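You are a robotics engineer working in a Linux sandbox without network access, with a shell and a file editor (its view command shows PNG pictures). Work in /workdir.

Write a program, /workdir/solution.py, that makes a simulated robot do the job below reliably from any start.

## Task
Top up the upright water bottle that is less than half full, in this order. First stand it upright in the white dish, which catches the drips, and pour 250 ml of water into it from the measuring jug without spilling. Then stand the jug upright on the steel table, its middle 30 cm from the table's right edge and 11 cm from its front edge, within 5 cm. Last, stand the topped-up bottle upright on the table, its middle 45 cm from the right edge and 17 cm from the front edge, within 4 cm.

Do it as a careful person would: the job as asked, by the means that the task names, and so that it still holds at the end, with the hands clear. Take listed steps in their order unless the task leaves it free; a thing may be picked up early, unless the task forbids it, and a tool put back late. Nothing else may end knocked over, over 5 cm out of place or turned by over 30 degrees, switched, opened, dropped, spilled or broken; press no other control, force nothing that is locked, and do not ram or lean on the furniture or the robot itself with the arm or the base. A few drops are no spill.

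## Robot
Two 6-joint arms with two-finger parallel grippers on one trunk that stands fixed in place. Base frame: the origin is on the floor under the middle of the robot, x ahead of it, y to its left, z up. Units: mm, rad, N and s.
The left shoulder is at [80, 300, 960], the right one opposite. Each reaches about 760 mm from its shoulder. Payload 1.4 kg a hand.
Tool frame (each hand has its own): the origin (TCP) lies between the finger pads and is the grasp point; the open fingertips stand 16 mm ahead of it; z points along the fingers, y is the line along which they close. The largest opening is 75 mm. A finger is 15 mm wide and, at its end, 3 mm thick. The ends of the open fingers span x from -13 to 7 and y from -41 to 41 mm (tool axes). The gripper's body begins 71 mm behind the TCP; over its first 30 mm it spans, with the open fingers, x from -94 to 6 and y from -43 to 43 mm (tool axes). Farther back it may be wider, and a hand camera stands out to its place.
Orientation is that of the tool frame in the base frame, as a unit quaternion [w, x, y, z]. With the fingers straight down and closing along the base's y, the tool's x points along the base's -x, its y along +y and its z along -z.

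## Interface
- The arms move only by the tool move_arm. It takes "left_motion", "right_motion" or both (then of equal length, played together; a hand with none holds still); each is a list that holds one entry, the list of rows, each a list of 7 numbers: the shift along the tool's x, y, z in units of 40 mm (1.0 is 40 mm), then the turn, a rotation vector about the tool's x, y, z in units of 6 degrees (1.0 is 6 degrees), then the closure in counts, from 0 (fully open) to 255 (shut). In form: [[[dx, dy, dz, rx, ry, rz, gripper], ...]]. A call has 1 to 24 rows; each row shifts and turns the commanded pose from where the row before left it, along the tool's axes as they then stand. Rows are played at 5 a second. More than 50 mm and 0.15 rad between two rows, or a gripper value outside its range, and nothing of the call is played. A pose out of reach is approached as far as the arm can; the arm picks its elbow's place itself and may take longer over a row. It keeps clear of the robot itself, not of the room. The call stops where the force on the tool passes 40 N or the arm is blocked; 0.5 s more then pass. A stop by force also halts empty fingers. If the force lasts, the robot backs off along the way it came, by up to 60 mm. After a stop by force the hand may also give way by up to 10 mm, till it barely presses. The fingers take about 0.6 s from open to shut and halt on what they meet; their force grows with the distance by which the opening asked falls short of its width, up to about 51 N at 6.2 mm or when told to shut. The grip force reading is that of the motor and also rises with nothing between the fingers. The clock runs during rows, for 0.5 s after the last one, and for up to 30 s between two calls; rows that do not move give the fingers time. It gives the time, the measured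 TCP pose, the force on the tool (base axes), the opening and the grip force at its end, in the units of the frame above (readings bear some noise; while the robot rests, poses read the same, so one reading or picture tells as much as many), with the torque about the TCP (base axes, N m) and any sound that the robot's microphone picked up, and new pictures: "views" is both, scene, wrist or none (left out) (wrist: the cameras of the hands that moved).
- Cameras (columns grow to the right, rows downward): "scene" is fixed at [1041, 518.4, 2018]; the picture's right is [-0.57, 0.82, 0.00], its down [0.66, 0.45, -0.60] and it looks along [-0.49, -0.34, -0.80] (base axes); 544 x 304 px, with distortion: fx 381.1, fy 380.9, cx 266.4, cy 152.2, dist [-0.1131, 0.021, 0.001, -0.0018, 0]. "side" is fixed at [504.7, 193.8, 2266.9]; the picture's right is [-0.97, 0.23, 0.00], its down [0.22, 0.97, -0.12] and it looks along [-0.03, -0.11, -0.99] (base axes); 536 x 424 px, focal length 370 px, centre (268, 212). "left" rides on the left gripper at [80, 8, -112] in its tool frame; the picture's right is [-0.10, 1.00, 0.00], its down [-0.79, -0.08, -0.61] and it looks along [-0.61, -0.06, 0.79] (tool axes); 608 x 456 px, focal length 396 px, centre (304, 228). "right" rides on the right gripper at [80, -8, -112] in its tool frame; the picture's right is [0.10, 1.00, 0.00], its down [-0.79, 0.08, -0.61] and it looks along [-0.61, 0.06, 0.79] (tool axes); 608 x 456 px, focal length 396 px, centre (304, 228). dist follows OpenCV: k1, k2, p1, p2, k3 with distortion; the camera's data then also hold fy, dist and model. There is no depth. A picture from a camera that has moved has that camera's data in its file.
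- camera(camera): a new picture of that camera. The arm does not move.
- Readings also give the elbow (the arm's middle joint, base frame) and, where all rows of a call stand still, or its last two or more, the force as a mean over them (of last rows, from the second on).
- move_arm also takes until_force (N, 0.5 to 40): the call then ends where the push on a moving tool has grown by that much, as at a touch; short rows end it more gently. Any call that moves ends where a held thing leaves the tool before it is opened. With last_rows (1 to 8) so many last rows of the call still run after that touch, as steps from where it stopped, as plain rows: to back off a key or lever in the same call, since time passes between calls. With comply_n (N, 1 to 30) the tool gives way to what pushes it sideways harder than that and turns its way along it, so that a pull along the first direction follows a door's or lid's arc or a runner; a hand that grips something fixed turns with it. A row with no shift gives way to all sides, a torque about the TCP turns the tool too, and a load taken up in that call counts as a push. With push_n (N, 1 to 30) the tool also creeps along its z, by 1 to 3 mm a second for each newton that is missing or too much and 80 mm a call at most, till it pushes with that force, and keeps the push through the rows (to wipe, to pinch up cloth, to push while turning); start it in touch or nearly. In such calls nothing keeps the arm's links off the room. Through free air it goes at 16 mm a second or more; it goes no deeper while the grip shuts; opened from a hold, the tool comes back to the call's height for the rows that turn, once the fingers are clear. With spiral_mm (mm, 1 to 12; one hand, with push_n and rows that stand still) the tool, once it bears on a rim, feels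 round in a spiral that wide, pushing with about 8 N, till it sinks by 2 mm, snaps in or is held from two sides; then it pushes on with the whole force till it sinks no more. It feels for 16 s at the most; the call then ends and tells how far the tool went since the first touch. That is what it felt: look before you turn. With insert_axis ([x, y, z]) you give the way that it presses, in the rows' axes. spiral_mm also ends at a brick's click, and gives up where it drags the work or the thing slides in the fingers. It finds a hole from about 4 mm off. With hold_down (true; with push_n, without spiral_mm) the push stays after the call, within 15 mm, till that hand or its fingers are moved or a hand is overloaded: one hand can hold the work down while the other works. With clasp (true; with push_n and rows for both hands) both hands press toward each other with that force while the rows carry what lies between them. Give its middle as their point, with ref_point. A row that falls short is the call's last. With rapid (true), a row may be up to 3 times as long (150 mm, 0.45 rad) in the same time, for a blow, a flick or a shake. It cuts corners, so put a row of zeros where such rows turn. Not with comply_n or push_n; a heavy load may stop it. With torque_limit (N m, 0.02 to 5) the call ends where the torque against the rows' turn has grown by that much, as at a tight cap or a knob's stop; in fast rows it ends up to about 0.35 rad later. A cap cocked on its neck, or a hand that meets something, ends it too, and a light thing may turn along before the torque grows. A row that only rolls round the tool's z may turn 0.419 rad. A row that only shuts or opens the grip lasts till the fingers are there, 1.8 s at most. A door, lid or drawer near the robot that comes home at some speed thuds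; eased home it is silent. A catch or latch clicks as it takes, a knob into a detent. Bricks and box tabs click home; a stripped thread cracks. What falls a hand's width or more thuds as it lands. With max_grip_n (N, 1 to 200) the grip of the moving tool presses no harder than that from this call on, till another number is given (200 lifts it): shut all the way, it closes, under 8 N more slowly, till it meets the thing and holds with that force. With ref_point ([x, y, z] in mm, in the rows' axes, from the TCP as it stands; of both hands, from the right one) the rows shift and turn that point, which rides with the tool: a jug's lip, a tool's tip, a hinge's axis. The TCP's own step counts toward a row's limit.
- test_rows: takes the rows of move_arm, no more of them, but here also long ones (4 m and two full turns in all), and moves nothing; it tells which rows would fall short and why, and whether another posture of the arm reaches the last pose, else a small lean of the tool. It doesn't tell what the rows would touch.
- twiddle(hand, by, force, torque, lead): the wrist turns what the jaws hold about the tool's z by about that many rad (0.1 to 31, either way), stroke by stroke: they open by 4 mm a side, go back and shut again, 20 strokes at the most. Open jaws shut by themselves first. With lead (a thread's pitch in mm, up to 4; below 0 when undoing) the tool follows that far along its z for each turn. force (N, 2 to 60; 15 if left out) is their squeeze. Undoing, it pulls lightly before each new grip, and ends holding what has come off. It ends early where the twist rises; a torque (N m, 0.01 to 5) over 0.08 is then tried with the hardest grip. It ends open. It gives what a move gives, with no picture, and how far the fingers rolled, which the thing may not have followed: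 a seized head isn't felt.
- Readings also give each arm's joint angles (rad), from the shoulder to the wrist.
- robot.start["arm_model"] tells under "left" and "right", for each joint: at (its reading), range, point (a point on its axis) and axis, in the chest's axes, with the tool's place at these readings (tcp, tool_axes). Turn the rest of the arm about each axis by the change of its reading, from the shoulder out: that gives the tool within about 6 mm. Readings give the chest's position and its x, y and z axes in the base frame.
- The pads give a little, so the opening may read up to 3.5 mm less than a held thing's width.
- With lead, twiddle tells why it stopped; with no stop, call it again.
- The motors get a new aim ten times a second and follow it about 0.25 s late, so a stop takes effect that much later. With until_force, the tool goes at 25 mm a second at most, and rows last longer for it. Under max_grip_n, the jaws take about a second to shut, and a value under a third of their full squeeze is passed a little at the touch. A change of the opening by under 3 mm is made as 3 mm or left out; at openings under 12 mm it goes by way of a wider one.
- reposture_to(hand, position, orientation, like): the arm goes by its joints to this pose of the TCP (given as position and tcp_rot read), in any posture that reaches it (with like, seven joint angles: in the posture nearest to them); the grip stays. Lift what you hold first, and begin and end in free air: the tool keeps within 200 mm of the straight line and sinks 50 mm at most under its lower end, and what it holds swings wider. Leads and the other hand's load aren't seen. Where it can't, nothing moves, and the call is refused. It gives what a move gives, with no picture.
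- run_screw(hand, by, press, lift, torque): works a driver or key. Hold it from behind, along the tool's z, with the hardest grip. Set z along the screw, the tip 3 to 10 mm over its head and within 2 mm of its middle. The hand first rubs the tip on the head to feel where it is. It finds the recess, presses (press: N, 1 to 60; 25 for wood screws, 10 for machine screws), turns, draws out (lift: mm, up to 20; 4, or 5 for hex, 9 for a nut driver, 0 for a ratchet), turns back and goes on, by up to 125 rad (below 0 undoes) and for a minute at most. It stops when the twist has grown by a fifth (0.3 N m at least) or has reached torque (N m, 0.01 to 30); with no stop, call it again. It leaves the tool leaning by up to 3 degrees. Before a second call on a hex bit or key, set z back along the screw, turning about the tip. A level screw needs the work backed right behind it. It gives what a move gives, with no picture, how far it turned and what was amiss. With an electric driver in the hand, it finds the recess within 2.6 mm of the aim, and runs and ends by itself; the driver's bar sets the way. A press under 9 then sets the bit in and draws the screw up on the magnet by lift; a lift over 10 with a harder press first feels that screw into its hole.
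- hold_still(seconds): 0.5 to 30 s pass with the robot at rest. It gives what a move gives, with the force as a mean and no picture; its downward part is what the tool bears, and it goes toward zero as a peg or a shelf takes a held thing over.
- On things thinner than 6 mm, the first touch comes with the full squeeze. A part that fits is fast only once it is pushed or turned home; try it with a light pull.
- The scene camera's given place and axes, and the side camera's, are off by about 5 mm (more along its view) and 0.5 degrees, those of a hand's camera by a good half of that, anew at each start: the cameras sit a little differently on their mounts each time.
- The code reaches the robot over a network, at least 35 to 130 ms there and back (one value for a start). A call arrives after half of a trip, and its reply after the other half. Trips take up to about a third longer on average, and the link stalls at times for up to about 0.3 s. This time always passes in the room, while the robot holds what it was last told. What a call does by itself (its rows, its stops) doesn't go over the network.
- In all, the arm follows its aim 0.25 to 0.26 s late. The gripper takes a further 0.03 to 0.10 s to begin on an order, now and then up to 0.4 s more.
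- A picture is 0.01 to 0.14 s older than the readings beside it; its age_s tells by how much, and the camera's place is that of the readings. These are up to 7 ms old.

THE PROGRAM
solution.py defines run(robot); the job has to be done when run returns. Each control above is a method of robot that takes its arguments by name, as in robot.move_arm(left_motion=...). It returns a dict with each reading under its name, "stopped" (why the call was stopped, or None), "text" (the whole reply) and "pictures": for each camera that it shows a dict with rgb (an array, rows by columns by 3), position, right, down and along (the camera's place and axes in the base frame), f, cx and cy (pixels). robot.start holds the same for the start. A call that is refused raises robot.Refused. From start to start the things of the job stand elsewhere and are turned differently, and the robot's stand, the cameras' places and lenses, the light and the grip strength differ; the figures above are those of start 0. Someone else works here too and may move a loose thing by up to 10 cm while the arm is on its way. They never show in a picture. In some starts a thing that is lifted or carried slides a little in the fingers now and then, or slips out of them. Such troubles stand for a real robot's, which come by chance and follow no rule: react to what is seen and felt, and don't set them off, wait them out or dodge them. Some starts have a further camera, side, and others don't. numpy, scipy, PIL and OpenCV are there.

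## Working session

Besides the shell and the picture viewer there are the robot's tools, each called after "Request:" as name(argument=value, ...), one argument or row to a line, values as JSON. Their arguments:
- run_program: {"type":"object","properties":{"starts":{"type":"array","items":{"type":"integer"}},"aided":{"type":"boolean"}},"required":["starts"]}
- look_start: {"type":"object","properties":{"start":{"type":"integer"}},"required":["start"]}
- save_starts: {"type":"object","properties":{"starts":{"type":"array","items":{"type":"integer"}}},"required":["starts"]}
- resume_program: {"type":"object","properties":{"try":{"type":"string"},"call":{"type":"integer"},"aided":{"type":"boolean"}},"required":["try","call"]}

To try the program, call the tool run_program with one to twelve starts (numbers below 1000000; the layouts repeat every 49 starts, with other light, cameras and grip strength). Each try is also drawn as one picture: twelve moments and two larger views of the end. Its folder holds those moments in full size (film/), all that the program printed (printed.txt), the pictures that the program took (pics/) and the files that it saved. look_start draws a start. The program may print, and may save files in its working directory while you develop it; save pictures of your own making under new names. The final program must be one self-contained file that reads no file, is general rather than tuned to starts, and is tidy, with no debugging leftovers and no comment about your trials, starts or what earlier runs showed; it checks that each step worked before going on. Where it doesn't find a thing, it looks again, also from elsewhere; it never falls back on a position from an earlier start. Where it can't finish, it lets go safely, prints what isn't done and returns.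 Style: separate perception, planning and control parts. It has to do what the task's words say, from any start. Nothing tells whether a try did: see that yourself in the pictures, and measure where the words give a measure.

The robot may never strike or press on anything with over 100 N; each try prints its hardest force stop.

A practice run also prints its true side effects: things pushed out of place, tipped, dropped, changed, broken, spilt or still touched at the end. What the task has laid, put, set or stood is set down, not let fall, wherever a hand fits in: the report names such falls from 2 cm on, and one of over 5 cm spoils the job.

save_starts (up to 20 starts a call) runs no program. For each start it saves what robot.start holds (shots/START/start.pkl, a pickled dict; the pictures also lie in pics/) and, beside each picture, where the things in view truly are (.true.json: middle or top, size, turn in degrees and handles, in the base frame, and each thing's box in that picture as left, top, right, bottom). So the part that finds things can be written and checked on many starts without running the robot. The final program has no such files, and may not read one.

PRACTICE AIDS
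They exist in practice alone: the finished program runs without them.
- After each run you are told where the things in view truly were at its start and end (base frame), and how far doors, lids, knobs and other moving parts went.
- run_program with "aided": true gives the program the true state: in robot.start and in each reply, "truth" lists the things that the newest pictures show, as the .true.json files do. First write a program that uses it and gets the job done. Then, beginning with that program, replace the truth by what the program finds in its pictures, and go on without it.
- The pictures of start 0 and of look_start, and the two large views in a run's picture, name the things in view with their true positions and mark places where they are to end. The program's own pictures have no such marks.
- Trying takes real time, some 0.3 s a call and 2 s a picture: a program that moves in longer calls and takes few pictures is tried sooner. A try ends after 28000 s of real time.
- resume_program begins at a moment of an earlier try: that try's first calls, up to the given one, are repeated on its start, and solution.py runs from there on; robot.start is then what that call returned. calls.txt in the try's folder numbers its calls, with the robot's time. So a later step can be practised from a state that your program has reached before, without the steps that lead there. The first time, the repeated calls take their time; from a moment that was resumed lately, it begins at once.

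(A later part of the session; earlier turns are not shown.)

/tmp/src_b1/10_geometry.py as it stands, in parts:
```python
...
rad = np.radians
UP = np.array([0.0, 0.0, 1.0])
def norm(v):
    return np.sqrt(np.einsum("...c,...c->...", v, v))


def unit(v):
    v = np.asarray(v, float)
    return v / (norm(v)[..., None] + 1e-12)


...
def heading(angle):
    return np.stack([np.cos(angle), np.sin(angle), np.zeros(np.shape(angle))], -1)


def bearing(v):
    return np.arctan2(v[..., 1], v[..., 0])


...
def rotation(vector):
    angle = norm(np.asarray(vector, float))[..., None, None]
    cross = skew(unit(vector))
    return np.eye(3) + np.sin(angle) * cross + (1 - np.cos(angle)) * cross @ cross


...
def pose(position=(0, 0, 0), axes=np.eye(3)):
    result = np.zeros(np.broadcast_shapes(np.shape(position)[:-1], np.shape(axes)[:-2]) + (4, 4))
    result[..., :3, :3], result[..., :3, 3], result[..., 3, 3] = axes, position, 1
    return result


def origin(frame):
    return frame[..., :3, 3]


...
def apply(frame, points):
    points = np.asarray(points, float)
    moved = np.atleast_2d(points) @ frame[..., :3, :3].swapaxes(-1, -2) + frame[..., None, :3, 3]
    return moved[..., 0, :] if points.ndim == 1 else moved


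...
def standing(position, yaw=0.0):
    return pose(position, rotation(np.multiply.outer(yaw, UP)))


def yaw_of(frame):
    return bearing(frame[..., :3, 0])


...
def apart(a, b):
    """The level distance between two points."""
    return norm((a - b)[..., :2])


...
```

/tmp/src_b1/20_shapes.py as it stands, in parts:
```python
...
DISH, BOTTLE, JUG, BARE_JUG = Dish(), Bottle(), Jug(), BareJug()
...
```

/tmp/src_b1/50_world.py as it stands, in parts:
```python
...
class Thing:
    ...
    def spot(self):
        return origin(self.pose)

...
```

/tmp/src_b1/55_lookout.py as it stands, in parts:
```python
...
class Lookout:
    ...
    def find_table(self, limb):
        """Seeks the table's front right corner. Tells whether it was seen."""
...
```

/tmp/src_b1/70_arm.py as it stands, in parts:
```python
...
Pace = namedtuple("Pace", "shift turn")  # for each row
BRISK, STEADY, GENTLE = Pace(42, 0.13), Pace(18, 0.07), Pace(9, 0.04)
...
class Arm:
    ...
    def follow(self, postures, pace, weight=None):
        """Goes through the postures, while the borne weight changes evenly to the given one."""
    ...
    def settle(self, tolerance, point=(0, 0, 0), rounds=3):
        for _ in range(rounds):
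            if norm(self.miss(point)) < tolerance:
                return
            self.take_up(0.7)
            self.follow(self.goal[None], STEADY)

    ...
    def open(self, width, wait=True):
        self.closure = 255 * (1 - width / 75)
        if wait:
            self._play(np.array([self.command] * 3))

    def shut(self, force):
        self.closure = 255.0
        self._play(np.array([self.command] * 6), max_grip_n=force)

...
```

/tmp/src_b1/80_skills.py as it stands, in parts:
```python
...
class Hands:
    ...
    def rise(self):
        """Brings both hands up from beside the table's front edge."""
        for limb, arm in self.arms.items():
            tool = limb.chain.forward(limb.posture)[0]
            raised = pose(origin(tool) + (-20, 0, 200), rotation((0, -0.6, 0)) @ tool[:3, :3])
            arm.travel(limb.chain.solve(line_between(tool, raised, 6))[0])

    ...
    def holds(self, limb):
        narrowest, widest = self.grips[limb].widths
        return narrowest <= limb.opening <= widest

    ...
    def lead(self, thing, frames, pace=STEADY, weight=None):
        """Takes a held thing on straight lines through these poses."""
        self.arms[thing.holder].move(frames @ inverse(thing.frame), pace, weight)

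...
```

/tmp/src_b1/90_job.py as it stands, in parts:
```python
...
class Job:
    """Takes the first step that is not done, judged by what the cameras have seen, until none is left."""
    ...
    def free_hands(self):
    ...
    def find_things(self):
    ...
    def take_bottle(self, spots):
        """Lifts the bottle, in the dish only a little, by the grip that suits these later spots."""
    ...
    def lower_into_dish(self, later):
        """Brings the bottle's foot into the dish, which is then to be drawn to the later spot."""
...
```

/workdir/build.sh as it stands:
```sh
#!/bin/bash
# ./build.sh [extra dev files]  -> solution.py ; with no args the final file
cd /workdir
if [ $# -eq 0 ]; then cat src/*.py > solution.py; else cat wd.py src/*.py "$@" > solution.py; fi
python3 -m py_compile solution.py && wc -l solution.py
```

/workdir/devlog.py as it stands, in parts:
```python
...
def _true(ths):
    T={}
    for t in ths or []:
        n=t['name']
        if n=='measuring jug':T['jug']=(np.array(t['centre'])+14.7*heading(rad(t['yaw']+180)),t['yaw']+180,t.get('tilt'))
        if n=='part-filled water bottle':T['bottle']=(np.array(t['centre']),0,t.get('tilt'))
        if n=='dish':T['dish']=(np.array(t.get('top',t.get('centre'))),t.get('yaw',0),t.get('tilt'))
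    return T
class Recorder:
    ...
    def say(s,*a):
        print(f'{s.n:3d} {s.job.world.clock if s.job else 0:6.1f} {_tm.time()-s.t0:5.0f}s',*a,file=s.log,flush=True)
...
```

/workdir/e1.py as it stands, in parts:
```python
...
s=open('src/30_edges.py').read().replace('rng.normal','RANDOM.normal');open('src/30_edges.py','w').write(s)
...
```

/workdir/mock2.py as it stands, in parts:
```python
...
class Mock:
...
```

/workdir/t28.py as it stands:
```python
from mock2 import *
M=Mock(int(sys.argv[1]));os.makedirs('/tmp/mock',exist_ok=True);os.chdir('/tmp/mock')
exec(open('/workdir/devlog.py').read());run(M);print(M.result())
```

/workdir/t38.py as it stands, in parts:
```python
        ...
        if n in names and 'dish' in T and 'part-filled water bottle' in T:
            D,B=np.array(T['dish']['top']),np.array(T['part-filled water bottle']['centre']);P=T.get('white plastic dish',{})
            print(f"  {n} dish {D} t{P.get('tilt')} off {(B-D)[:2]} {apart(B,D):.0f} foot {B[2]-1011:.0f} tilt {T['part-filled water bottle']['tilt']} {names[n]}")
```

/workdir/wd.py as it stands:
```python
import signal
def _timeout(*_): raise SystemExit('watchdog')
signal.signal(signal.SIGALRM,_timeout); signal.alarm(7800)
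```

```bash
cd /workdir
sed -i 's/signal.alarm(7800)/signal.alarm(1700)/' wd.py
cat > ex9.py <<'E'
def run(robot):
    R=Recorder(robot);R.job=job=Job(R);w=job.world;H=job.hands;last={}
    def read(reply,_f=w.read):
        _f(reply)
        for t in reply.get('truth') or []:last[t['name']]=t
    w.read=read
    def st():
        P,B=last['white plastic dish'],last['part-filled water bottle']
        return np.array(last['dish']['top']),P['tilt'],np.array(B['centre'])-117*w.bottle.pose[:3,2],B['tilt']
    for k in range(4):
        try:
            if not k:H.rise()
            if not w.table.found:job.find_table()
            job.find_things();job.take_bottle([w.dish.spot+DISH.FLOOR]);job.lower_into_dish(w.dish.spot);break
        except Setback as e:print('setup',e);job.free_hands()
    b=w.bottle;limb=b.holder;arm=H.arms[limb];W=limb.weight;yaw=yaw_of(b.pose);rng=np.random.default_rng(int(abs(w.dish.spot[0])*1000));a=rng.uniform(0,6)
    arm.settle(3,origin(b.frame));bias=st()[2]-b.spot;home=st()[0]+unit((limb.shoulder-st()[0])*(1,1,0))*20
    def at(off,h,lean=0,d=UP,turn=0):
        p=st()[0]*(1,1,0)-bias+off+UP*(894+h)
        return pose(p,rotation(np.cross(UP,d)*lean))@standing((0,0,0),yaw+turn)
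    def tell():
        D,t,B,tb=st();return f'off{apart(B,D):.0f} h{B[2]-894:.0f} t{t}/{tb}'
    def test(d,h):
        D0=st()[0];H.lead(b,at(0*d,h),GENTLE);s=tell();D1,t1=st()[:2]
        if apart(D0,D1)<4 and t1<2:H.lead(b,at(0*d,h+18),STEADY);s+=' up '+tell()
        D1,t1=st()[:2];return apart(D0,D1)>=4 or t1>=2,f'back{apart(D0,D1):.0f} '+s
    V=[('fast10',10,GENTLE,0),('slow10',10,Pace(3,.04),0),('fast24',24,GENTLE,0),('lean',12,GENTLE,-rad(8)),('floor',-7,GENTLE,0)];k0=rng.integers(5);t0=_tm.time()
    for k in range(22):
        if _tm.time()-t0>900 or not H.holds(limb):break
        name,h,pace,lean=V[(k+k0)%5];off=(home-st()[0])*(1,1,0);a+=2.4;d=unit(unit(off)*min(norm(off)/20,2)+heading(a))
        try:
            H.lead(b,at(-8*d*(lean!=0),max(h,4),lean,d));arm.settle(3,origin(b.frame),2);D0=st()[0]
            if h<0:H.lead(b,at(0*d,h))
            H.lead(b,at(d*45,h,lean,d),pace);s=f'{name} dir{np.degrees(bearing(d)):.0f} moved{apart(D0,st()[0]):.0f} '+tell()
            stuck,t=test(d,max(h,6));R.say('TRIAL',s,t);print('STUCK' if stuck else 'free ',s,'|',t,flush=True)
            for way in ('press','twist','open','open'):
                if not stuck:break
                off=(st()[2]-st()[0])*(1,1,0);H.lead(b,at(off,0),GENTLE);arm.follow(arm.goal[None],STEADY,0.0);s=tell()
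                if way=='twist':H.lead(b,np.array([at(off,0,turn=.2),at(off,0,turn=-.2),at(off,0)]))
                if way=='open':arm.open(45);s+=' opened '+tell();arm.shut(25)
                arm.follow(arm.goal[None],STEADY,W);H.lead(b,at((st()[2]-st()[0])*(1,1,0),6),GENTLE);stuck,t=test(d,6);print('    ',way,s,'->','STUCK' if stuck else 'free',t,flush=True)
                bias=st()[2]-b.spot
            if stuck:break
        except Setback as e:print('setback',e)
E
./build.sh devlog.py ex9.py; cat > t39.py <<'E'
from mock2 import *
class M2(Mock):
    def reply(s,stopped=None):
        r=Mock.reply(s,stopped);d=origin(s.dish.frame)
        r['truth']=[dict(name='white plastic dish',tilt=0),dict(name='dish',top=d+UP*4),dict(name='part-filled water bottle',centre=apply(s.bottle.frame,(0,0,117)),tilt=0)];return r
M=M2(int(sys.argv[1]));os.makedirs('/tmp/mock',exist_ok=True);os.chdir('/tmp/mock')
exec(open('/workdir/devlog.py').read());exec(open('/workdir/ex9.py').read());run(M);print(M.clock)
E
export OMP_NUM_THREADS=1 OPENBLAS_NUM_THREADS=1; timeout 300 python3 t39.py 1
```

```text
2284 solution.py
free  slow10 dir-135 moved31 off21 h9 t0/0 | back0 off9 h12 t0/0 up off11 h36 t0/0
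free  fast24 dir79 moved17 off23 h15 t0/0 | back0 off5 h18 t0/0 up off3 h39 t0/0
free  lean dir168 moved32 off22 h4 t0/0 | back0 off11 h3 t0/0 up off7 h25 t0/0
free  floor dir-2 moved28 off23 h0 t0/0 | back0 off10 h10 t0/0 up off6 h25 t0/0
free  fast10 dir107 moved19 off23 h9 t0/0 | back0 off3 h13 t0/0 up off8 h37 t0/0
free  slow10 dir-74 moved26 off21 h13 t0/0 | back0 off8 h8 t0/0 up off9 h27 t0/0
free  fast24 dir56 moved17 off23 h25 t0/0 | back0 off2 h22 t0/0 up off3 h42 t0/0
free  lean dir-178 moved34 off21 h6 t0/0 | back0 off14 h4 t0/0 up off10 h26 t0/0
free  floor dir-25 moved29 off22 h0 t0/0 | back0 off10 h12 t0/0 up off6 h27 t0/0
free  fast10 dir92 moved24 off23 h8 t0/0 | back0 off5 h10 t0/0 up off7 h35 t0/0
free  slow10 dir-111 moved18 off21 h7 t0/0 | back0 off4 h5 t0/0 up off8 h27 t0/0
free  fast24 dir8 moved20 off23 h26 t0/0 | back0 off10 h16 t0/0 up off2 h43 t0/0
free  lean dir157 moved34 off22 h7 t0/0 | back0 off10 h4 t0/0 up off2 h26 t0/0
free  floor dir-53 moved28 off22 h0 t0/0 | back0 off10 h12 t0/0 up off6 h26 t0/0
free  fast10 dir63 moved18 off23 h9 t0/0 | back0 off2 h8 t0/0 up off6 h31 t0/0
free  slow10 dir-147 moved21 off21 h9 t0/0 | back0 off4 h13 t0/0 up off8 h37 t0/0
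free  fast24 dir-14 moved22 off22 h20 t0/0 | back0 off11 h11 t0/0 up off5 h38 t0/0
free  lean dir119 moved31 off23 h5 t0/0 | back0 off14 h3 t0/0 up off11 h26 t0/0
free  floor dir-82 moved28 off21 h-0 t0/0 | back0 off5 h3 t0/0 up off5 h25 t0/0
free  fast10 dir37 moved20 off23 h17 t0/0 | back0 off7 h12 t0/0 up off8 h33 t0/0
free  slow10 dir170 moved24 off21 h10 t0/0 | back0 off5 h15 t0/0 up off9 h37 t0/0
free  fast24 dir-42 moved21 off22 h20 t0/0 | back0 off10 h11 t0/0 up off1 h38 t0/0
205.62481395599838
```

Request:
run_program(
  starts=[1,6,14,23,28,35,50,77],
  aided=true,
)

```text
start 1: the program ran to its end; ended at 278 s after 198 calls; force stops 0; side effects: part filled is still touched; picture: runs/018_start1/film.png
truly, at the start (base frame, mm): part-filled water bottle middle [651.0, 177.0, 1007.0], turned -153.0 degrees; dish top [595.0, 60.0, 894.0], turned -90.0 degrees; measuring jug middle [742.0, -191.0, 962.0], turned -58.0 degrees; filling table apron top [635.0, 170.0, 890.0], turned -90.0 degrees; white plastic dish middle [595.0, 60.0, 910.0], turned -90.0 degrees; pump switch middle [684.0, -469.0, 1179.0], turned to -0.0 degrees (shut 0.0, open 90.0); sediment filter bowl middle [714.0, -577.0, 756.0], turned -90.0 degrees
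truly, at the end (base frame, mm): part-filled water bottle middle [652.0, 28.0, 1021.0], turned -166.0 degrees; dish top [636.0, 43.0, 903.0], turned -80.0 degrees; measuring jug middle [742.0, -191.0, 962.0], turned -58.0 degrees; filling table apron top [635.0, 170.0, 890.0], turned -90.0 degrees; white plastic dish middle [639.0, 41.0, 919.0], turned -80.0 degrees; plastic bottle middle [895.0, 125.0, 963.0], turned -107.0 degrees; plastic bottle middle [946.0, 61.0, 922.0], turned -109.0 degrees; plastic bottle middle [956.0, 6.0, 957.0], turned 100.0 degrees; plastic bottle middle [1030.0, 152.0, 1040.0], turned 64.0 degrees; plastic bottle middle [976.0, -117.0, 900.0], turned -105.0 degrees; plastic bottle middle [980.0, 265.0, 1032.0], turned -97.0 degrees; plastic bottle middle [1048.0, 134.0, 977.0], turned -117.0 degrees; pump switch middle [684.0, -469.0, 1179.0], turned to -0.0 degrees (shut 0.0, open 90.0); crushed bottle middle [1059.0, 208.0, 1060.0], turned 82.0 degrees; plastic bottle middle [1061.0, 90.0, 929.0], turned 77.0 degrees; plastic bottle middle [1023.0, -35.0, 927.0], turned 91.0 degrees
truly, parts that move: pump switch turns from 0 (shut) to 90 (open) degrees: -0 at the start, -0 to -0 on the way, -0 at the end
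free  fast24 dir168 moved17 off24 h20 t0/1 | back1 off2 h25 t0/1 up off2 h46 t0/1
free  lean dir-32 moved18 off25 h22 t0/9 | back0 off3 h22 t0/2 up off4 h41 t0/2
free  floor dir122 moved12 off17 h1 t0/2 | back2 off2 h8 t0/1 up off1 h25 t0/1
free  fast10 dir-142 moved19 off18 h9 t0/1 | back0 off1 h18 t0/0 up off2 h34 t0/0
free  slow10 dir30 moved18 off24 h16 t0/1 | back0 off4 h5 t0/2 up off4 h28 t0/1
STUCK fast24 dir151 moved20 off24 h28 t0/1 | back21 off24 h32 t0/1
     press off18 h2 t1/1 -> STUCK back13 off17 h9 t4/1
     twist off17 h2 t0/1 -> free back0 off2 h9 t0/1 up off2 h26 t0/1
STUCK lean dir-120 moved19 off21 h4 t0/9 | back8 off20 h6 t0/4
     press off22 h6 t6/3 -> STUCK back9 off18 h7 t0/4
     twist off17 h7 t1/4 -> STUCK back8 off12 h4 t0/7
     open off12 h2 t0/7 opened off18 h0 t0/0 -> free back0 off11 h10 t0/1 up off10 h26 t0/1
free  floor dir78 moved23 off19 h0 t0/1 | back0 off5 h12 t0/0 up off5 h30 t0/0
free  fast10 dir-141 moved21 off19 h6 t0/2 | back0 off4 h13 t0/1 up off3 h32 t0/0
free  slow10 dir-27 moved21 off24 h15 t0/1 | back0 off3 h3 t0/2 up off3 h26 t0/1
STUCK fast24 dir135 moved21 off22 h23 t0/1 | back17 off22 h26 t0/1
     press off16 h3 t3/1 -> free back2 off4 h12 t0/1 up off1 h31 t0/1
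free  lean dir-109 moved17 off24 h11 t0/8 | back0 off2 h12 t0/2 up off4 h35 t0/1
free  floor dir38 moved16 off22 h1 t0/2 | back0 off4 h1 t0/3 up off0 h18 t0/3
STUCK fast10 dir-179 moved27 off17 h14 t0/2 | back11 off16 h19 t3/2
     press off17 h12 t8/3 -> STUCK back9 off16 h13 t0/4
     twist off16 h10 t9/5 -> free back0 off5 h12 t0/8 up off4 h31 t0/7
free  slow10 dir-56 moved9 off32 h7 t0/9 | back2 off16 h2 t0/5 up off7 h14 t0/6
free  fast24 dir38 moved12 off37 h35 t0/3 | back2 off9 h23 t0/5 up off14 h56 t0/2
free  lean dir-124 moved15 off20 h4 t0/10 | back1 off9 h2 t0/6 up off9 h27 t0/5
free  floor dir-21 moved12 off33 h2 t0/8 | back0 off15 h1 t0/2 up off9 h20 t0/2
free  fast10 dir156 moved14 off17 h9 t0/2 | back0 off14 h18 t0/1 up off14 h36 t0/1
STUCK slow10 dir-84 moved25 off24 h14 t0/1 | back10 off25 h14 t0/1
     press off25 h10 t12/2 -> STUCK back1 off25 h11 t8/1
setback the left hand can't get there

start 6: the program ran to its end; ended at 253 s after 178 calls; force stops 0; side effects: part filled is still touched; picture: runs/018_start6/film.png
truly, at the start (base frame, mm): part-filled water bottle middle [706.0, 164.0, 1007.0], turned -64.0 degrees; dish top [685.0, 37.0, 894.0], turned -2.0 degrees; measuring jug middle [679.0, -208.0, 962.0], turned 122.0 degrees; filling table apron top [635.0, 170.0, 890.0], turned -90.0 degrees; white plastic dish middle [685.0, 37.0, 910.0], turned -2.0 degrees; pump switch middle [684.0, -469.0, 1179.0], turned to -0.0 degrees (shut 0.0, open 90.0); sediment filter bowl middle [714.0, -577.0, 756.0], turned -90.0 degrees
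truly, at the end (base frame, mm): part-filled water bottle middle [643.0, 46.0, 1045.0], turned -72.0 degrees; dish top [641.0, 46.0, 894.0], turned -2.0 degrees; measuring jug middle [679.0, -208.0, 962.0], turned 122.0 degrees; filling table apron top [635.0, 170.0, 890.0], turned -90.0 degrees; white plastic dish middle [641.0, 46.0, 910.0], turned -2.0 degrees; plastic bottle middle [895.0, 125.0, 963.0], turned -107.0 degrees; plastic bottle middle [946.0, 60.0, 922.0], turned -109.0 degrees; pump switch middle [684.0, -469.0, 1179.0], turned to -0.0 degrees (shut 0.0, open 90.0); plastic bottle middle [956.0, 6.0, 957.0], turned 100.0 degrees; plastic bottle middle [1030.0, 152.0, 1040.0], turned 63.0 degrees; plastic bottle middle [980.0, 265.0, 1032.0], turned -96.0 degrees; plastic bottle middle [976.0, -117.0, 900.0], turned -105.0 degrees; plastic bottle middle [1048.0, 134.0, 977.0], turned -117.0 degrees; crushed bottle middle [1059.0, 208.0, 1060.0], turned 82.0 degrees; plastic bottle middle [1061.0, 90.0, 929.0], turned 77.0 degrees; plastic bottle middle [999.0, 225.0, 983.0], turned 80.0 degrees
truly, parts that move: pump switch turns from 0 (shut) to 90 (open) degrees: -0 at the start, -0 to -0 on the way, -0 at the end
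free  slow10 dir-132 moved25 off20 h9 t0/1 | back0 off6 h10 t0/1 up off5 h40 t0/1
free  fast24 dir83 moved17 off22 h11 t0/2 | back0 off2 h23 t0/1 up off2 h45 t0/1
free  lean dir-169 moved20 off21 h4 t0/9 | back3 off7 h1 t0/3 up off4 h25 t0/2
STUCK floor dir14 moved13 off23 h1 t0/2 | back25 off23 h1 t0/2
     press off22 h1 t0/2 -> STUCK back23 off22 h1 t0/2
     twist off23 h1 t0/2 -> free back1 off1 h1 t0/3 up off3 h10 t0/4
free  fast10 dir41 moved14 off24 h16 t0/3 | back0 off2 h3 t0/4 up off1 h15 t0/4
free  slow10 dir-26 moved17 off29 h25 t0/2 | back1 off2 h11 t0/3 up off2 h28 t0/3
STUCK fast24 dir30 moved5 off35 h36 t0/2 | back4 off5 h21 t0/3
     press off3 h1 t0/3 -> free back0 off4 h13 t0/3 up off4 h31 t0/2
free  lean dir95 moved18 off20 h4 t0/10 | back2 off7 h2 t0/5 up off7 h15 t0/5
STUCK floor dir-33 moved8 off29 h2 t0/6 | back7 off6 h2 t0/6
     press off5 h2 t0/5 -> free back0 off1 h2 t0/6 up off2 h13 t0/6
free  fast10 dir36 moved15 off27 h16 t0/5 | back2 off3 h2 t0/6 up off2 h20 t0/6
free  slow10 dir-95 moved15 off26 h24 t0/4 | back0 off2 h9 t0/6 up off1 h26 t0/5
free  fast24 dir-4 moved3 off43 h39 t0/4 | back0 off4 h23 t0/6 up off5 h42 t0/5
free  lean dir152 moved30 off14 h5 t0/14 | back0 off2 h2 t0/7 up off3 h16 t0/7
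STUCK floor dir-42 moved15 off30 h2 t0/6 | back4 off5 h2 t0/6
     press off5 h2 t0/6 -> free back0 off1 h3 t0/7 up off1 h16 t0/7
free  fast10 dir11 moved10 off34 h20 t0/6 | back0 off2 h4 t0/7 up off3 h20 t0/7
free  slow10 dir-93 moved16 off27 h26 t0/5 | back0 off3 h11 t0/7 up off3 h26 t0/6
free  fast24 dir-6 moved0 off44 h41 t0/5 | back0 off2 h26 t0/7 up off1 h48 t0/6
free  lean dir57 moved11 off30 h26 t0/8 | back0 off2 h18 t0/6 up off3 h38 t0/6
free  floor dir-61 moved14 off29 h2 t0/6 | back4 off11 h2 t0/5 up off4 h8 t0/7
free  fast10 dir19 moved9 off32 h24 t0/5 | back0 off5 h6 t0/7 up off4 h28 t0/6
free  slow10 dir-178 moved27 off14 h17 t0/5 | back0 off5 h29 t0/4 up off5 h47 t0/4
free  fast24 dir-26 moved9 off36 h26 t0/6 | back1 off2 h10 t0/8 up off1 h34 t0/6

start 14: the program ran to its end; ended at 249 s after 175 calls; force stops 0; side effects: part filled is still touched; picture: runs/018_start14/film.png
truly, at the start (base frame, mm): part-filled water bottle middle [584.0, 134.0, 1007.0], turned 167.0 degrees; dish top [559.0, -16.0, 894.0], turned -151.0 degrees; measuring jug middle [636.0, -260.0, 962.0], turned -56.0 degrees; white plastic dish middle [559.0, -16.0, 910.0], turned -151.0 degrees; pump switch middle [634.0, -519.0, 1179.0], turned to -0.0 degrees (shut 0.0, open 90.0); sediment filter bowl middle [664.0, -627.0, 756.0], turned -90.0 degrees
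truly, at the end (base frame, mm): part-filled water bottle middle [530.0, -2.0, 1029.0], turned 149.0 degrees; dish top [531.0, -1.0, 894.0], turned -158.0 degrees; measuring jug middle [636.0, -260.0, 962.0], turned -56.0 degrees; filling table apron top [585.0, 120.0, 890.0], turned -90.0 degrees; white plastic dish middle [531.0, -1.0, 910.0], turned -158.0 degrees; pump switch middle [634.0, -519.0, 1179.0], turned to -0.0 degrees (shut 0.0, open 90.0); plastic bottle middle [845.0, 75.0, 963.0], turned -107.0 degrees; plastic bottle middle [896.0, 11.0, 922.0], turned -109.0 degrees; plastic bottle middle [906.0, -44.0, 957.0], turned 100.0 degrees; plastic bottle middle [930.0, 215.0, 1032.0], turned -97.0 degrees; plastic bottle middle [980.0, 102.0, 1040.0], turned 64.0 degrees; plastic bottle middle [926.0, -167.0, 900.0], turned -105.0 degrees
truly, parts that move: pump switch turns from 0 (shut) to 90 (open) degrees: -0 at the start, -0 to -0 on the way, -0 at the end
STUCK lean dir-180 moved18 off22 h4 t0/9 | back5 off3 h4 t0/2
     press off6 h0 t0/1 -> free back0 off6 h9 t0/1 up off3 h24 t0/1
free  floor dir25 moved18 off20 h0 t0/1 | back0 off5 h2 t0/1 up off6 h16 t0/1
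free  fast10 dir150 moved24 off19 h13 t0/0 | back0 off1 h18 t0/1 up off2 h37 t0/1
free  slow10 dir-93 moved19 off21 h6 t0/0 | back1 off5 h0 t0/1 up off3 h15 t0/1
free  fast24 dir56 moved17 off24 h23 t0/1 | back0 off6 h22 t0/1 up off6 h41 t0/1
free  lean dir-169 moved20 off21 h5 t0/9 | back1 off3 h4 t0/2 up off3 h21 t0/2
free  floor dir-32 moved23 off21 h0 t0/1 | back0 off2 h2 t0/1 up off4 h11 t0/2
STUCK fast10 dir106 moved24 off20 h11 t0/1 | back5 off10 h17 t0/0
     press off15 h1 t0/2 -> free back1 off5 h8 t0/1 up off6 h24 t0/1
free  slow10 dir-101 moved23 off18 h4 t0/2 | back0 off7 h1 t0/2 up off7 h14 t0/3
free  fast24 dir26 moved11 off31 h32 t0/1 | back1 off3 h23 t0/2 up off2 h44 t0/1
free  lean dir132 moved22 off20 h5 t0/10 | back0 off4 h3 t0/3 up off3 h20 t0/3
free  floor dir-45 moved19 off23 h1 t0/2 | back0 off4 h2 t0/3 up off4 h16 t0/3
free  fast10 dir56 moved22 off20 h7 t0/3 | back0 off5 h7 t0/3 up off4 h25 t0/2
free  slow10 dir-127 moved23 off20 h11 t0/2 | back0 off5 h15 t0/2 up off4 h28 t0/2
free  fast24 dir-12 moved9 off33 h32 t0/2 | back1 off5 h23 t0/3 up off3 h44 t0/2
free  lean dir91 moved19 off21 h7 t0/10 | back0 off3 h5 t0/4 up off2 h23 t0/3
STUCK floor dir-76 moved20 off24 h1 t0/2 | back18 off23 h1 t0/3
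     press off23 h1 t0/3 -> STUCK back21 off23 h2 t0/4
     twist off24 h1 t0/3 -> free back1 off2 h2 t0/4 up off3 h14 t0/5
free  fast10 dir-18 moved14 off31 h19 t0/3 | back0 off6 h10 t0/4 up off6 h27 t0/4
free  slow10 dir-94 moved13 off25 h17 t0/3 | back0 off1 h9 t0/4 up off2 h25 t0/4
free  fast24 dir-39 moved11 off33 h31 t0/3 | back1 off1 h23 t0/4 up off2 h44 t0/3
free  lean dir49 moved15 off26 h13 t0/7 | back1 off1 h8 t0/4 up off1 h30 t0/3
free  floor dir-106 moved17 off20 h2 t0/3 | back1 off4 h2 t0/4 up off2 h18 t0/4

start 23: the program ran to its end; ended at 227 s after 154 calls; force stops 0; side effects: part filled tipped; dish tipped; dish on the floor; dish was pushed out of place; part filled was dropped, not set down; picture: runs/018_start23/film.png
truly, at the start (base frame, mm): part-filled water bottle middle [677.0, 189.0, 1007.0], turned -60.0 degrees; dish top [534.0, 140.0, 894.0], turned -56.0 degrees; measuring jug middle [567.0, -149.0, 962.0], turned -81.0 degrees; filling table apron top [585.0, 170.0, 890.0], turned -90.0 degrees; white plastic dish middle [534.0, 140.0, 910.0], turned -56.0 degrees; sediment filter bowl middle [664.0, -577.0, 756.0], turned -90.0 degrees; pump switch middle [634.0, -469.0, 1179.0], turned to -0.0 degrees (shut 0.0, open 90.0)
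truly, at the end (base frame, mm): part-filled water bottle middle [440.0, 163.0, 31.0], turned 62.0 degrees; dish top [721.0, 240.0, 37.0], turned -149.0 degrees; measuring jug middle [567.0, -149.0, 962.0], turned -81.0 degrees; filling table apron top [585.0, 170.0, 890.0], turned -90.0 degrees; plastic bottle middle [845.0, 125.0, 963.0], turned -107.0 degrees; plastic bottle middle [930.0, 265.0, 1032.0], turned -97.0 degrees
truly, parts that move: pump switch turns from 0 (shut) to 90 (open) degrees: -0 at the start, -0 to -0 on the way, -0 at the end
free  fast10 dir136 moved16 off21 h7 t0/1 | back0 off3 h4 t0/1 up off1 h23 t0/1
STUCK slow10 dir-122 moved19 off21 h4 t0/1 | back19 off21 h4 t0/1
     press off20 h3 t3/2 -> STUCK back17 off20 h4 t0/1
     twist off20 h3 t1/1 -> STUCK back14 off19 h2 t0/1
     open off18 h2 t0/1 opened off19 h0 t0/0 -> free back0 off2 h2 t0/0 up off1 h18 t0/0
free  fast24 dir-82 moved17 off24 h21 t0/0 | back0 off5 h23 t0/0 up off2 h31 t0/1
free  lean dir-166 moved17 off24 h12 t0/8 | back0 off0 h9 t0/1 up off0 h21 t0/1
free  floor dir-70 moved20 off19 h0 t0/0 | back0 off5 h8 t0/0 up off0 h18 t0/1
STUCK fast10 dir99 moved22 off20 h9 t0/1 | back14 off19 h9 t0/1
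     press off19 h4 t2/1 -> STUCK back14 off18 h3 t0/2
     twist off17 h3 t0/1 -> free back0 off1 h6 t0/2 up off2 h19 t0/2
free  slow10 dir-164 moved23 off16 h6 t0/2 | back0 off3 h4 t0/2 up off1 h22 t0/2
free  fast24 dir10 moved13 off24 h16 t0/3 | back0 off1 h16 t0/3 up off4 h28 t0/3
STUCK lean dir122 moved18 off22 h12 t0/10 | back11 off11 h6 t0/3
     press off7 h1 t0/2 -> free back0 off3 h4 t0/2 up off3 h20 t0/2
STUCK floor dir-71 moved20 off24 h1 t0/2 | back18 off24 h1 t0/3
     press off24 h1 t0/3 -> STUCK back17 off22 h6 t3/3
     twist off24 h1 t0/3 -> free back0 off6 h5 t0/3 up off4 h14 t0/5
STUCK fast10 dir6 moved15 off26 h6 t0/5 | back20 off26 h6 t1/4
     press off26 h5 t0/3 -> STUCK back19 off25 h7 t3/3
     twist off27 h5 t2/3 -> STUCK back20 off25 h8 t4/3
     open off26 h4 t0/3 opened off3 h-2 t7/7 -> STUCK back7 off26 h-1 t49/4
setback the left hand can't get there

start 28: the program ran to its end; ended at 242 s after 167 calls; force stops 0; side effects: part filled is still touched; picture: runs/018_start28/film.png
truly, at the start (base frame, mm): part-filled water bottle middle [664.0, 81.0, 1007.0], turned -47.0 degrees; dish top [672.0, -63.0, 894.0], turned 159.0 degrees; measuring jug middle [596.0, -278.0, 962.0], turned 120.0 degrees; filling table apron top [635.0, 70.0, 890.0], turned -90.0 degrees; white plastic dish middle [672.0, -63.0, 910.0], turned 159.0 degrees
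truly, at the end (base frame, mm): part-filled water bottle middle [632.0, -39.0, 1035.0], turned -52.0 degrees; dish top [638.0, -41.0, 894.0], turned 138.0 degrees; measuring jug middle [596.0, -278.0, 962.0], turned 120.0 degrees; filling table apron top [635.0, 70.0, 890.0], turned -90.0 degrees; white plastic dish middle [638.0, -41.0, 910.0], turned 138.0 degrees; plastic bottle middle [895.0, 25.0, 963.0], turned -107.0 degrees; plastic bottle middle [946.0, -40.0, 922.0], turned -109.0 degrees; plastic bottle middle [980.0, 164.0, 1032.0], turned -96.0 degrees; plastic bottle middle [956.0, -94.0, 957.0], turned 100.0 degrees; plastic bottle middle [1030.0, 51.0, 1040.0], turned 63.0 degrees; plastic bottle middle [1048.0, 34.0, 977.0], turned -117.0 degrees; plastic bottle middle [976.0, -217.0, 900.0], turned -105.0 degrees; crushed bottle middle [1059.0, 108.0, 1060.0], turned 82.0 degrees; plastic bottle middle [1021.0, 198.0, 986.0], turned 78.0 degrees; plastic bottle middle [999.0, 125.0, 983.0], turned 81.0 degrees; plastic bottle middle [1038.0, 284.0, 1033.0], turned -139.0 degrees
truly, parts that move: pump switch turns from 0 (shut) to 90 (open) degrees: -0 at the start, -0 to -0 on the way, -0 at the end
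free  slow10 dir-163 moved25 off18 h4 t0/1 | back0 off0 h16 t0/2 up off1 h27 t0/1
free  fast24 dir-21 moved17 off28 h32 t0/2 | back3 off3 h16 t0/2 up off2 h31 t0/2
free  lean dir125 moved15 off23 h3 t0/7 | back0 off6 h5 t0/2 up off4 h14 t0/2
free  floor dir-126 moved13 off19 h1 t0/3 | back1 off5 h13 t0/3 up off3 h21 t0/2
free  fast10 dir41 moved25 off19 h7 t0/1 | back0 off5 h0 t0/1 up off1 h7 t0/1
free  slow10 dir178 moved23 off21 h6 t0/1 | back0 off1 h18 t0/2 up off1 h27 t0/1
free  fast24 dir-60 moved17 off26 h31 t0/2 | back0 off8 h31 t0/2 up off4 h35 t0/1
free  lean dir94 moved11 off30 h28 t0/8 | back0 off2 h20 t0/1 up off2 h32 t0/1
free  floor dir-157 moved13 off19 h1 t0/3 | back1 off2 h4 t0/1 up off2 h13 t0/1
free  fast10 dir5 moved23 off20 h7 t0/1 | back0 off5 h1 t0/1 up off4 h6 t0/2
free  slow10 dir149 moved21 off21 h7 t0/1 | back1 off3 h22 t0/2 up off3 h30 t0/1
STUCK fast24 dir-85 moved22 off20 h14 t0/1 | back14 off17 h14 t0/1
     press off17 h0 t0/1 -> free back0 off1 h11 t0/1 up off2 h21 t0/1
free  lean dir37 moved14 off31 h30 t0/9 | back0 off4 h15 t0/1 up off4 h28 t0/0
free  floor dir-172 moved17 off20 h1 t0/2 | back1 off6 h9 t0/1 up off4 h16 t0/1
free  fast10 dir-29 moved20 off20 h14 t0/1 | back0 off1 h1 t0/2 up off2 h11 t0/2
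free  slow10 dir112 moved20 off23 h7 t0/1 | back0 off3 h12 t0/2 up off4 h19 t0/2
free  fast24 dir-117 moved19 off23 h28 t0/1 | back0 off1 h40 t0/2 up off1 h53 t0/2
free  lean dir19 moved13 off30 h28 t0/9 | back1 off4 h6 t0/2 up off3 h23 t0/1
free  floor dir146 moved17 off20 h1 t0/2 | back1 off3 h11 t0/1 up off4 h20 t0/2
STUCK fast10 dir-62 moved24 off18 h3 t0/2 | back11 off16 h3 t0/2
     press off17 h2 t2/2 -> STUCK back14 off15 h2 t0/2
     twist off16 h2 t0/2 -> STUCK back14 off15 h2 t0/3
     open off15 h1 t0/3 opened off18 h0 t0/0 -> free back0 off4 h12 t0/1 up off6 h24 t0/1

start 35: the program ran to its end; ended at 151 s after 92 calls; force stops 0; side effects: none; picture: runs/018_start35/film.png
truly, at the start (base frame, mm): part-filled water bottle middle [600.0, 132.0, 1007.0], turned 180.0 degrees; dish top [524.0, -2.0, 894.0], turned 81.0 degrees; measuring jug middle [620.0, -182.0, 962.0], turned -103.0 degrees; filling table apron top [585.0, 120.0, 890.0], turned -90.0 degrees; white plastic dish middle [524.0, -2.0, 910.0], turned 81.0 degrees; pump switch middle [634.0, -519.0, 1179.0], turned to -0.0 degrees (shut 0.0, open 90.0); sediment filter bowl middle [664.0, -627.0, 756.0], turned -90.0 degrees
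truly, at the end (base frame, mm): part-filled water bottle middle [516.0, 17.0, 1011.0], turned 160.0 degrees; dish top [513.0, 30.0, 894.0], turned 90.0 degrees; measuring jug middle [620.0, -182.0, 962.0], turned -103.0 degrees; filling table apron top [585.0, 120.0, 890.0], turned -90.0 degrees; white plastic dish middle [513.0, 30.0, 910.0], turned 90.0 degrees; plastic bottle middle [845.0, 75.0, 963.0], turned -107.0 degrees; pump switch middle [634.0, -519.0, 1179.0], turned to -0.0 degrees (shut 0.0, open 90.0); plastic bottle middle [896.0, 11.0, 922.0], turned -109.0 degrees; plastic bottle middle [930.0, 215.0, 1032.0], turned -97.0 degrees
truly, parts that move: pump switch turns from 0 (shut) to 90 (open) degrees: -0 at the start, -0 to -0 on the way, -0 at the end
setup the left arm stopped: stopped in row 4 (left hand): the held thing left the tool; the commanded pose is now the measured one
free  lean dir-143 moved15 off23 h3 t0/7 | back0 off3 h1 t0/2 up off2 h21 t0/1
free  floor dir83 moved21 off15 h0 t0/0 | back1 off5 h10 t0/1 up off5 h30 t0/1
free  fast10 dir-155 moved23 off20 h6 t0/2 | back0 off8 h9 t0/2 up off5 h30 t0/1
free  slow10 dir-6 moved16 off23 h13 t0/1 | back2 off6 h5 t0/1 up off1 h18 t0/1
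free  fast24 dir104 moved14 off25 h26 t0/1 | back0 off3 h29 t0/2 up off1 h49 t0/2
STUCK lean dir-88 moved15 off25 h14 t0/7 | back23 off23 h18 t0/2
     press off29 h15 t9/2 -> STUCK back5 off23 h17 t0/3
     twist off28 h14 t13/2 -> STUCK back12 off28 h14 t12/2
     open off30 h13 t17/1 opened off21 h10 t11/5 -> free back0 off20 h0 t0/0 up off20 h0 t0/0

start 50: the program ran to its end; ended at 251 s after 169 calls; force stops 0; side effects: part filled tipped; dish was pushed out of place; picture: runs/018_start50/film.png
truly, at the start (base frame, mm): part-filled water bottle middle [651.0, 177.0, 1007.0], turned -153.0 degrees; dish top [595.0, 60.0, 894.0], turned -90.0 degrees; measuring jug middle [742.0, -191.0, 962.0], turned -58.0 degrees; filling table apron top [635.0, 170.0, 890.0], turned -90.0 degrees; white plastic dish middle [595.0, 60.0, 910.0], turned -90.0 degrees; pump switch middle [684.0, -469.0, 1179.0], turned to -0.0 degrees (shut 0.0, open 90.0); sediment filter bowl middle [714.0, -577.0, 756.0], turned -90.0 degrees
truly, at the end (base frame, mm): part-filled water bottle middle [627.0, 88.0, 984.0], turned -159.0 degrees; dish top [553.0, 90.0, 894.0], turned -75.0 degrees; measuring jug middle [742.0, -191.0, 962.0], turned -58.0 degrees; filling table apron top [635.0, 170.0, 890.0], turned -90.0 degrees; white plastic dish middle [553.0, 90.0, 910.0], turned -75.0 degrees; plastic bottle middle [895.0, 125.0, 963.0], turned -107.0 degrees; plastic bottle middle [946.0, 61.0, 922.0], turned -109.0 degrees; plastic bottle middle [980.0, 265.0, 1032.0], turned -97.0 degrees
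truly, parts that move: pump switch turns from 0 (shut) to 90 (open) degrees: -0 at the start, -0 to -0 on the way, -0 at the end
setup the left arm stopped: stopped in row 4 (left hand): the held thing left the tool; the commanded pose is now the measured one
free  slow10 dir129 moved19 off22 h17 t0/1 | back0 off0 h25 t0/1 up off1 h44 t0/2
free  fast24 dir-125 moved19 off21 h14 t0/1 | back0 off3 h14 t0/1 up off3 h41 t0/0
free  lean dir29 moved14 off26 h19 t0/8 | back0 off2 h21 t0/1 up off1 h40 t0/1
free  floor dir153 moved17 off16 h1 t0/1 | back1 off1 h8 t0/0 up off1 h25 t0/0
free  fast10 dir-51 moved19 off23 h13 t0/0 | back0 off3 h1 t0/2 up off2 h24 t0/1
free  slow10 dir79 moved18 off20 h12 t0/1 | back0 off5 h12 t0/1 up off2 h38 t0/1
STUCK fast24 dir-145 moved21 off22 h14 t0/3 | back13 off20 h22 t5/1
     press off20 h11 t13/2 -> STUCK back7 off16 h13 t0/3
     twist off17 h12 t2/3 -> free back0 off6 h11 t0/7 up off7 h29 t0/7
free  lean dir-24 moved7 off37 h17 t0/2 | back0 off1 h20 t0/6 up off1 h38 t0/6
free  floor dir117 moved22 off9 h2 t0/5 | back2 off4 h6 t0/7 up off3 h24 t0/7
free  fast10 dir-77 moved11 off31 h11 t0/7 | back0 off3 h2 t0/8 up off4 h19 t0/8
free  slow10 dir-9 moved6 off37 h20 t0/7 | back0 off3 h9 t0/8 up off3 h28 t0/7
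free  fast24 dir-129 moved20 off22 h23 t0/8 | back1 off1 h21 t0/8 up off1 h41 t0/7
free  lean dir-32 moved7 off36 h15 t0/2 | back0 off2 h17 t0/7 up off2 h36 t0/7
free  floor dir24 moved33 off12 h2 t0/7 | back1 off6 h2 t0/8 up off2 h21 t0/8
free  fast10 dir-123 moved22 off19 h6 t0/8 | back1 off1 h4 t0/9 up off1 h20 t0/9
free  slow10 dir-6 moved12 off34 h17 t0/5 | back0 off4 h6 t0/7 up off5 h25 t0/6
STUCK fast24 dir150 moved33 off12 h16 t0/7 | back7 off9 h24 t4/6
     press off9 h9 t14/9 -> STUCK back2 off7 h11 t7/10
     twist off8 h8 t12/10 -> STUCK back1 off3 h5 t8/13
     open off2 h5 t8/14 opened off76 h-27 t0/54 -> free back0 off80 h-27 t0/54 up off82 h-27 t0/54

start 77: the program ran to its end; ended at 231 s after 163 calls; force stops 0; side effects: part filled is still touched; picture: runs/018_start77/film.png
truly, at the start (base frame, mm): part-filled water bottle middle [664.0, 81.0, 1007.0], turned -47.0 degrees; dish top [672.0, -63.0, 894.0], turned 159.0 degrees; measuring jug middle [596.0, -278.0, 962.0], turned 120.0 degrees; filling table apron top [635.0, 70.0, 890.0], turned -90.0 degrees; white plastic dish middle [672.0, -63.0, 910.0], turned 159.0 degrees
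truly, at the end (base frame, mm): part-filled water bottle middle [647.0, -56.0, 1029.0], turned -51.0 degrees; dish top [652.0, -55.0, 894.0], turned 154.0 degrees; measuring jug middle [596.0, -278.0, 962.0], turned 120.0 degrees; filling table apron top [635.0, 70.0, 890.0], turned -90.0 degrees; white plastic dish middle [652.0, -55.0, 910.0], turned 154.0 degrees; plastic bottle middle [895.0, 25.0, 963.0], turned -107.0 degrees; plastic bottle middle [946.0, -40.0, 922.0], turned -109.0 degrees; plastic bottle middle [980.0, 164.0, 1032.0], turned -96.0 degrees; plastic bottle middle [956.0, -94.0, 957.0], turned 100.0 degrees; plastic bottle middle [1030.0, 51.0, 1040.0], turned 63.0 degrees; plastic bottle middle [976.0, -217.0, 900.0], turned -105.0 degrees; plastic bottle middle [1048.0, 34.0, 977.0], turned -117.0 degrees; plastic bottle middle [1021.0, 198.0, 986.0], turned 78.0 degrees; crushed bottle middle [1059.0, 108.0, 1060.0], turned 82.0 degrees; plastic bottle middle [1038.0, 284.0, 1033.0], turned -139.0 degrees; plastic bottle middle [1061.0, -10.0, 929.0], turned 77.0 degrees
truly, parts that move: pump switch turns from 0 (shut) to 90 (open) degrees: -0 at the start, -0 to -0 on the way, -0 at the end
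free  lean dir127 moved14 off21 h3 t0/8 | back0 off6 h2 t0/1 up off5 h10 t0/2
free  floor dir-144 moved16 off18 h1 t0/2 | back1 off2 h10 t0/1 up off3 h15 t0/1
STUCK fast10 dir-45 moved20 off23 h13 t0/0 | back14 off23 h13 t0/1
     press off23 h12 t2/1 -> free back3 off8 h2 t0/0 up off5 h9 t0/1
STUCK slow10 dir140 moved25 off22 h9 t0/0 | back7 off13 h22 t0/1
     press off16 h0 t0/1 -> free back0 off5 h13 t0/1 up off6 h20 t0/1
free  fast24 dir-93 moved19 off22 h19 t0/1 | back0 off2 h30 t0/1 up off2 h44 t0/0
free  lean dir12 moved17 off27 h25 t0/9 | back1 off3 h15 t0/1 up off3 h25 t0/0
free  floor dir-179 moved12 off16 h1 t0/2 | back2 off3 h2 t0/0 up off2 h3 t0/2
free  fast10 dir-62 moved20 off21 h14 t0/1 | back0 off2 h9 t0/1 up off4 h13 t0/2
free  slow10 dir83 moved19 off21 h17 t0/0 | back0 off2 h3 t0/1 up off3 h14 t0/2
free  fast24 dir-137 moved16 off26 h30 t0/0 | back0 off4 h38 t0/1 up off3 h51 t0/1
free  lean dir-3 moved13 off29 h27 t0/9 | back0 off3 h9 t0/1 up off2 h24 t0/1
free  floor dir135 moved15 off18 h1 t0/2 | back0 off3 h6 t0/0 up off3 h17 t0/1
free  fast10 dir-87 moved23 off18 h0 t0/1 | back0 off3 h1 t0/1 up off3 h12 t0/2
free  slow10 dir54 moved22 off20 h7 t0/1 | back0 off4 h0 t0/1 up off5 h4 t0/2
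free  fast24 dir-171 moved16 off25 h31 t0/0 | back0 off2 h38 t0/1 up off1 h50 t0/1
free  lean dir-33 moved13 off30 h29 t0/9 | back0 off0 h16 t0/1 up off0 h27 t0/1
free  floor dir99 moved19 off18 h0 t0/0 | back0 off6 h0 t0/1 up off7 h1 t0/3
STUCK fast10 dir-121 moved27 off19 h7 t0/1 | back11 off17 h16 t5/0
     press off18 h6 t2/1 -> STUCK back14 off18 h8 t1/1
     twist off17 h6 t0/1 -> STUCK back10 off15 h9 t3/3
     open off16 h4 t1/3 opened off18 h0 t0/0 -> free back0 off5 h5 t0/0 up off5 h18 t0/0
```

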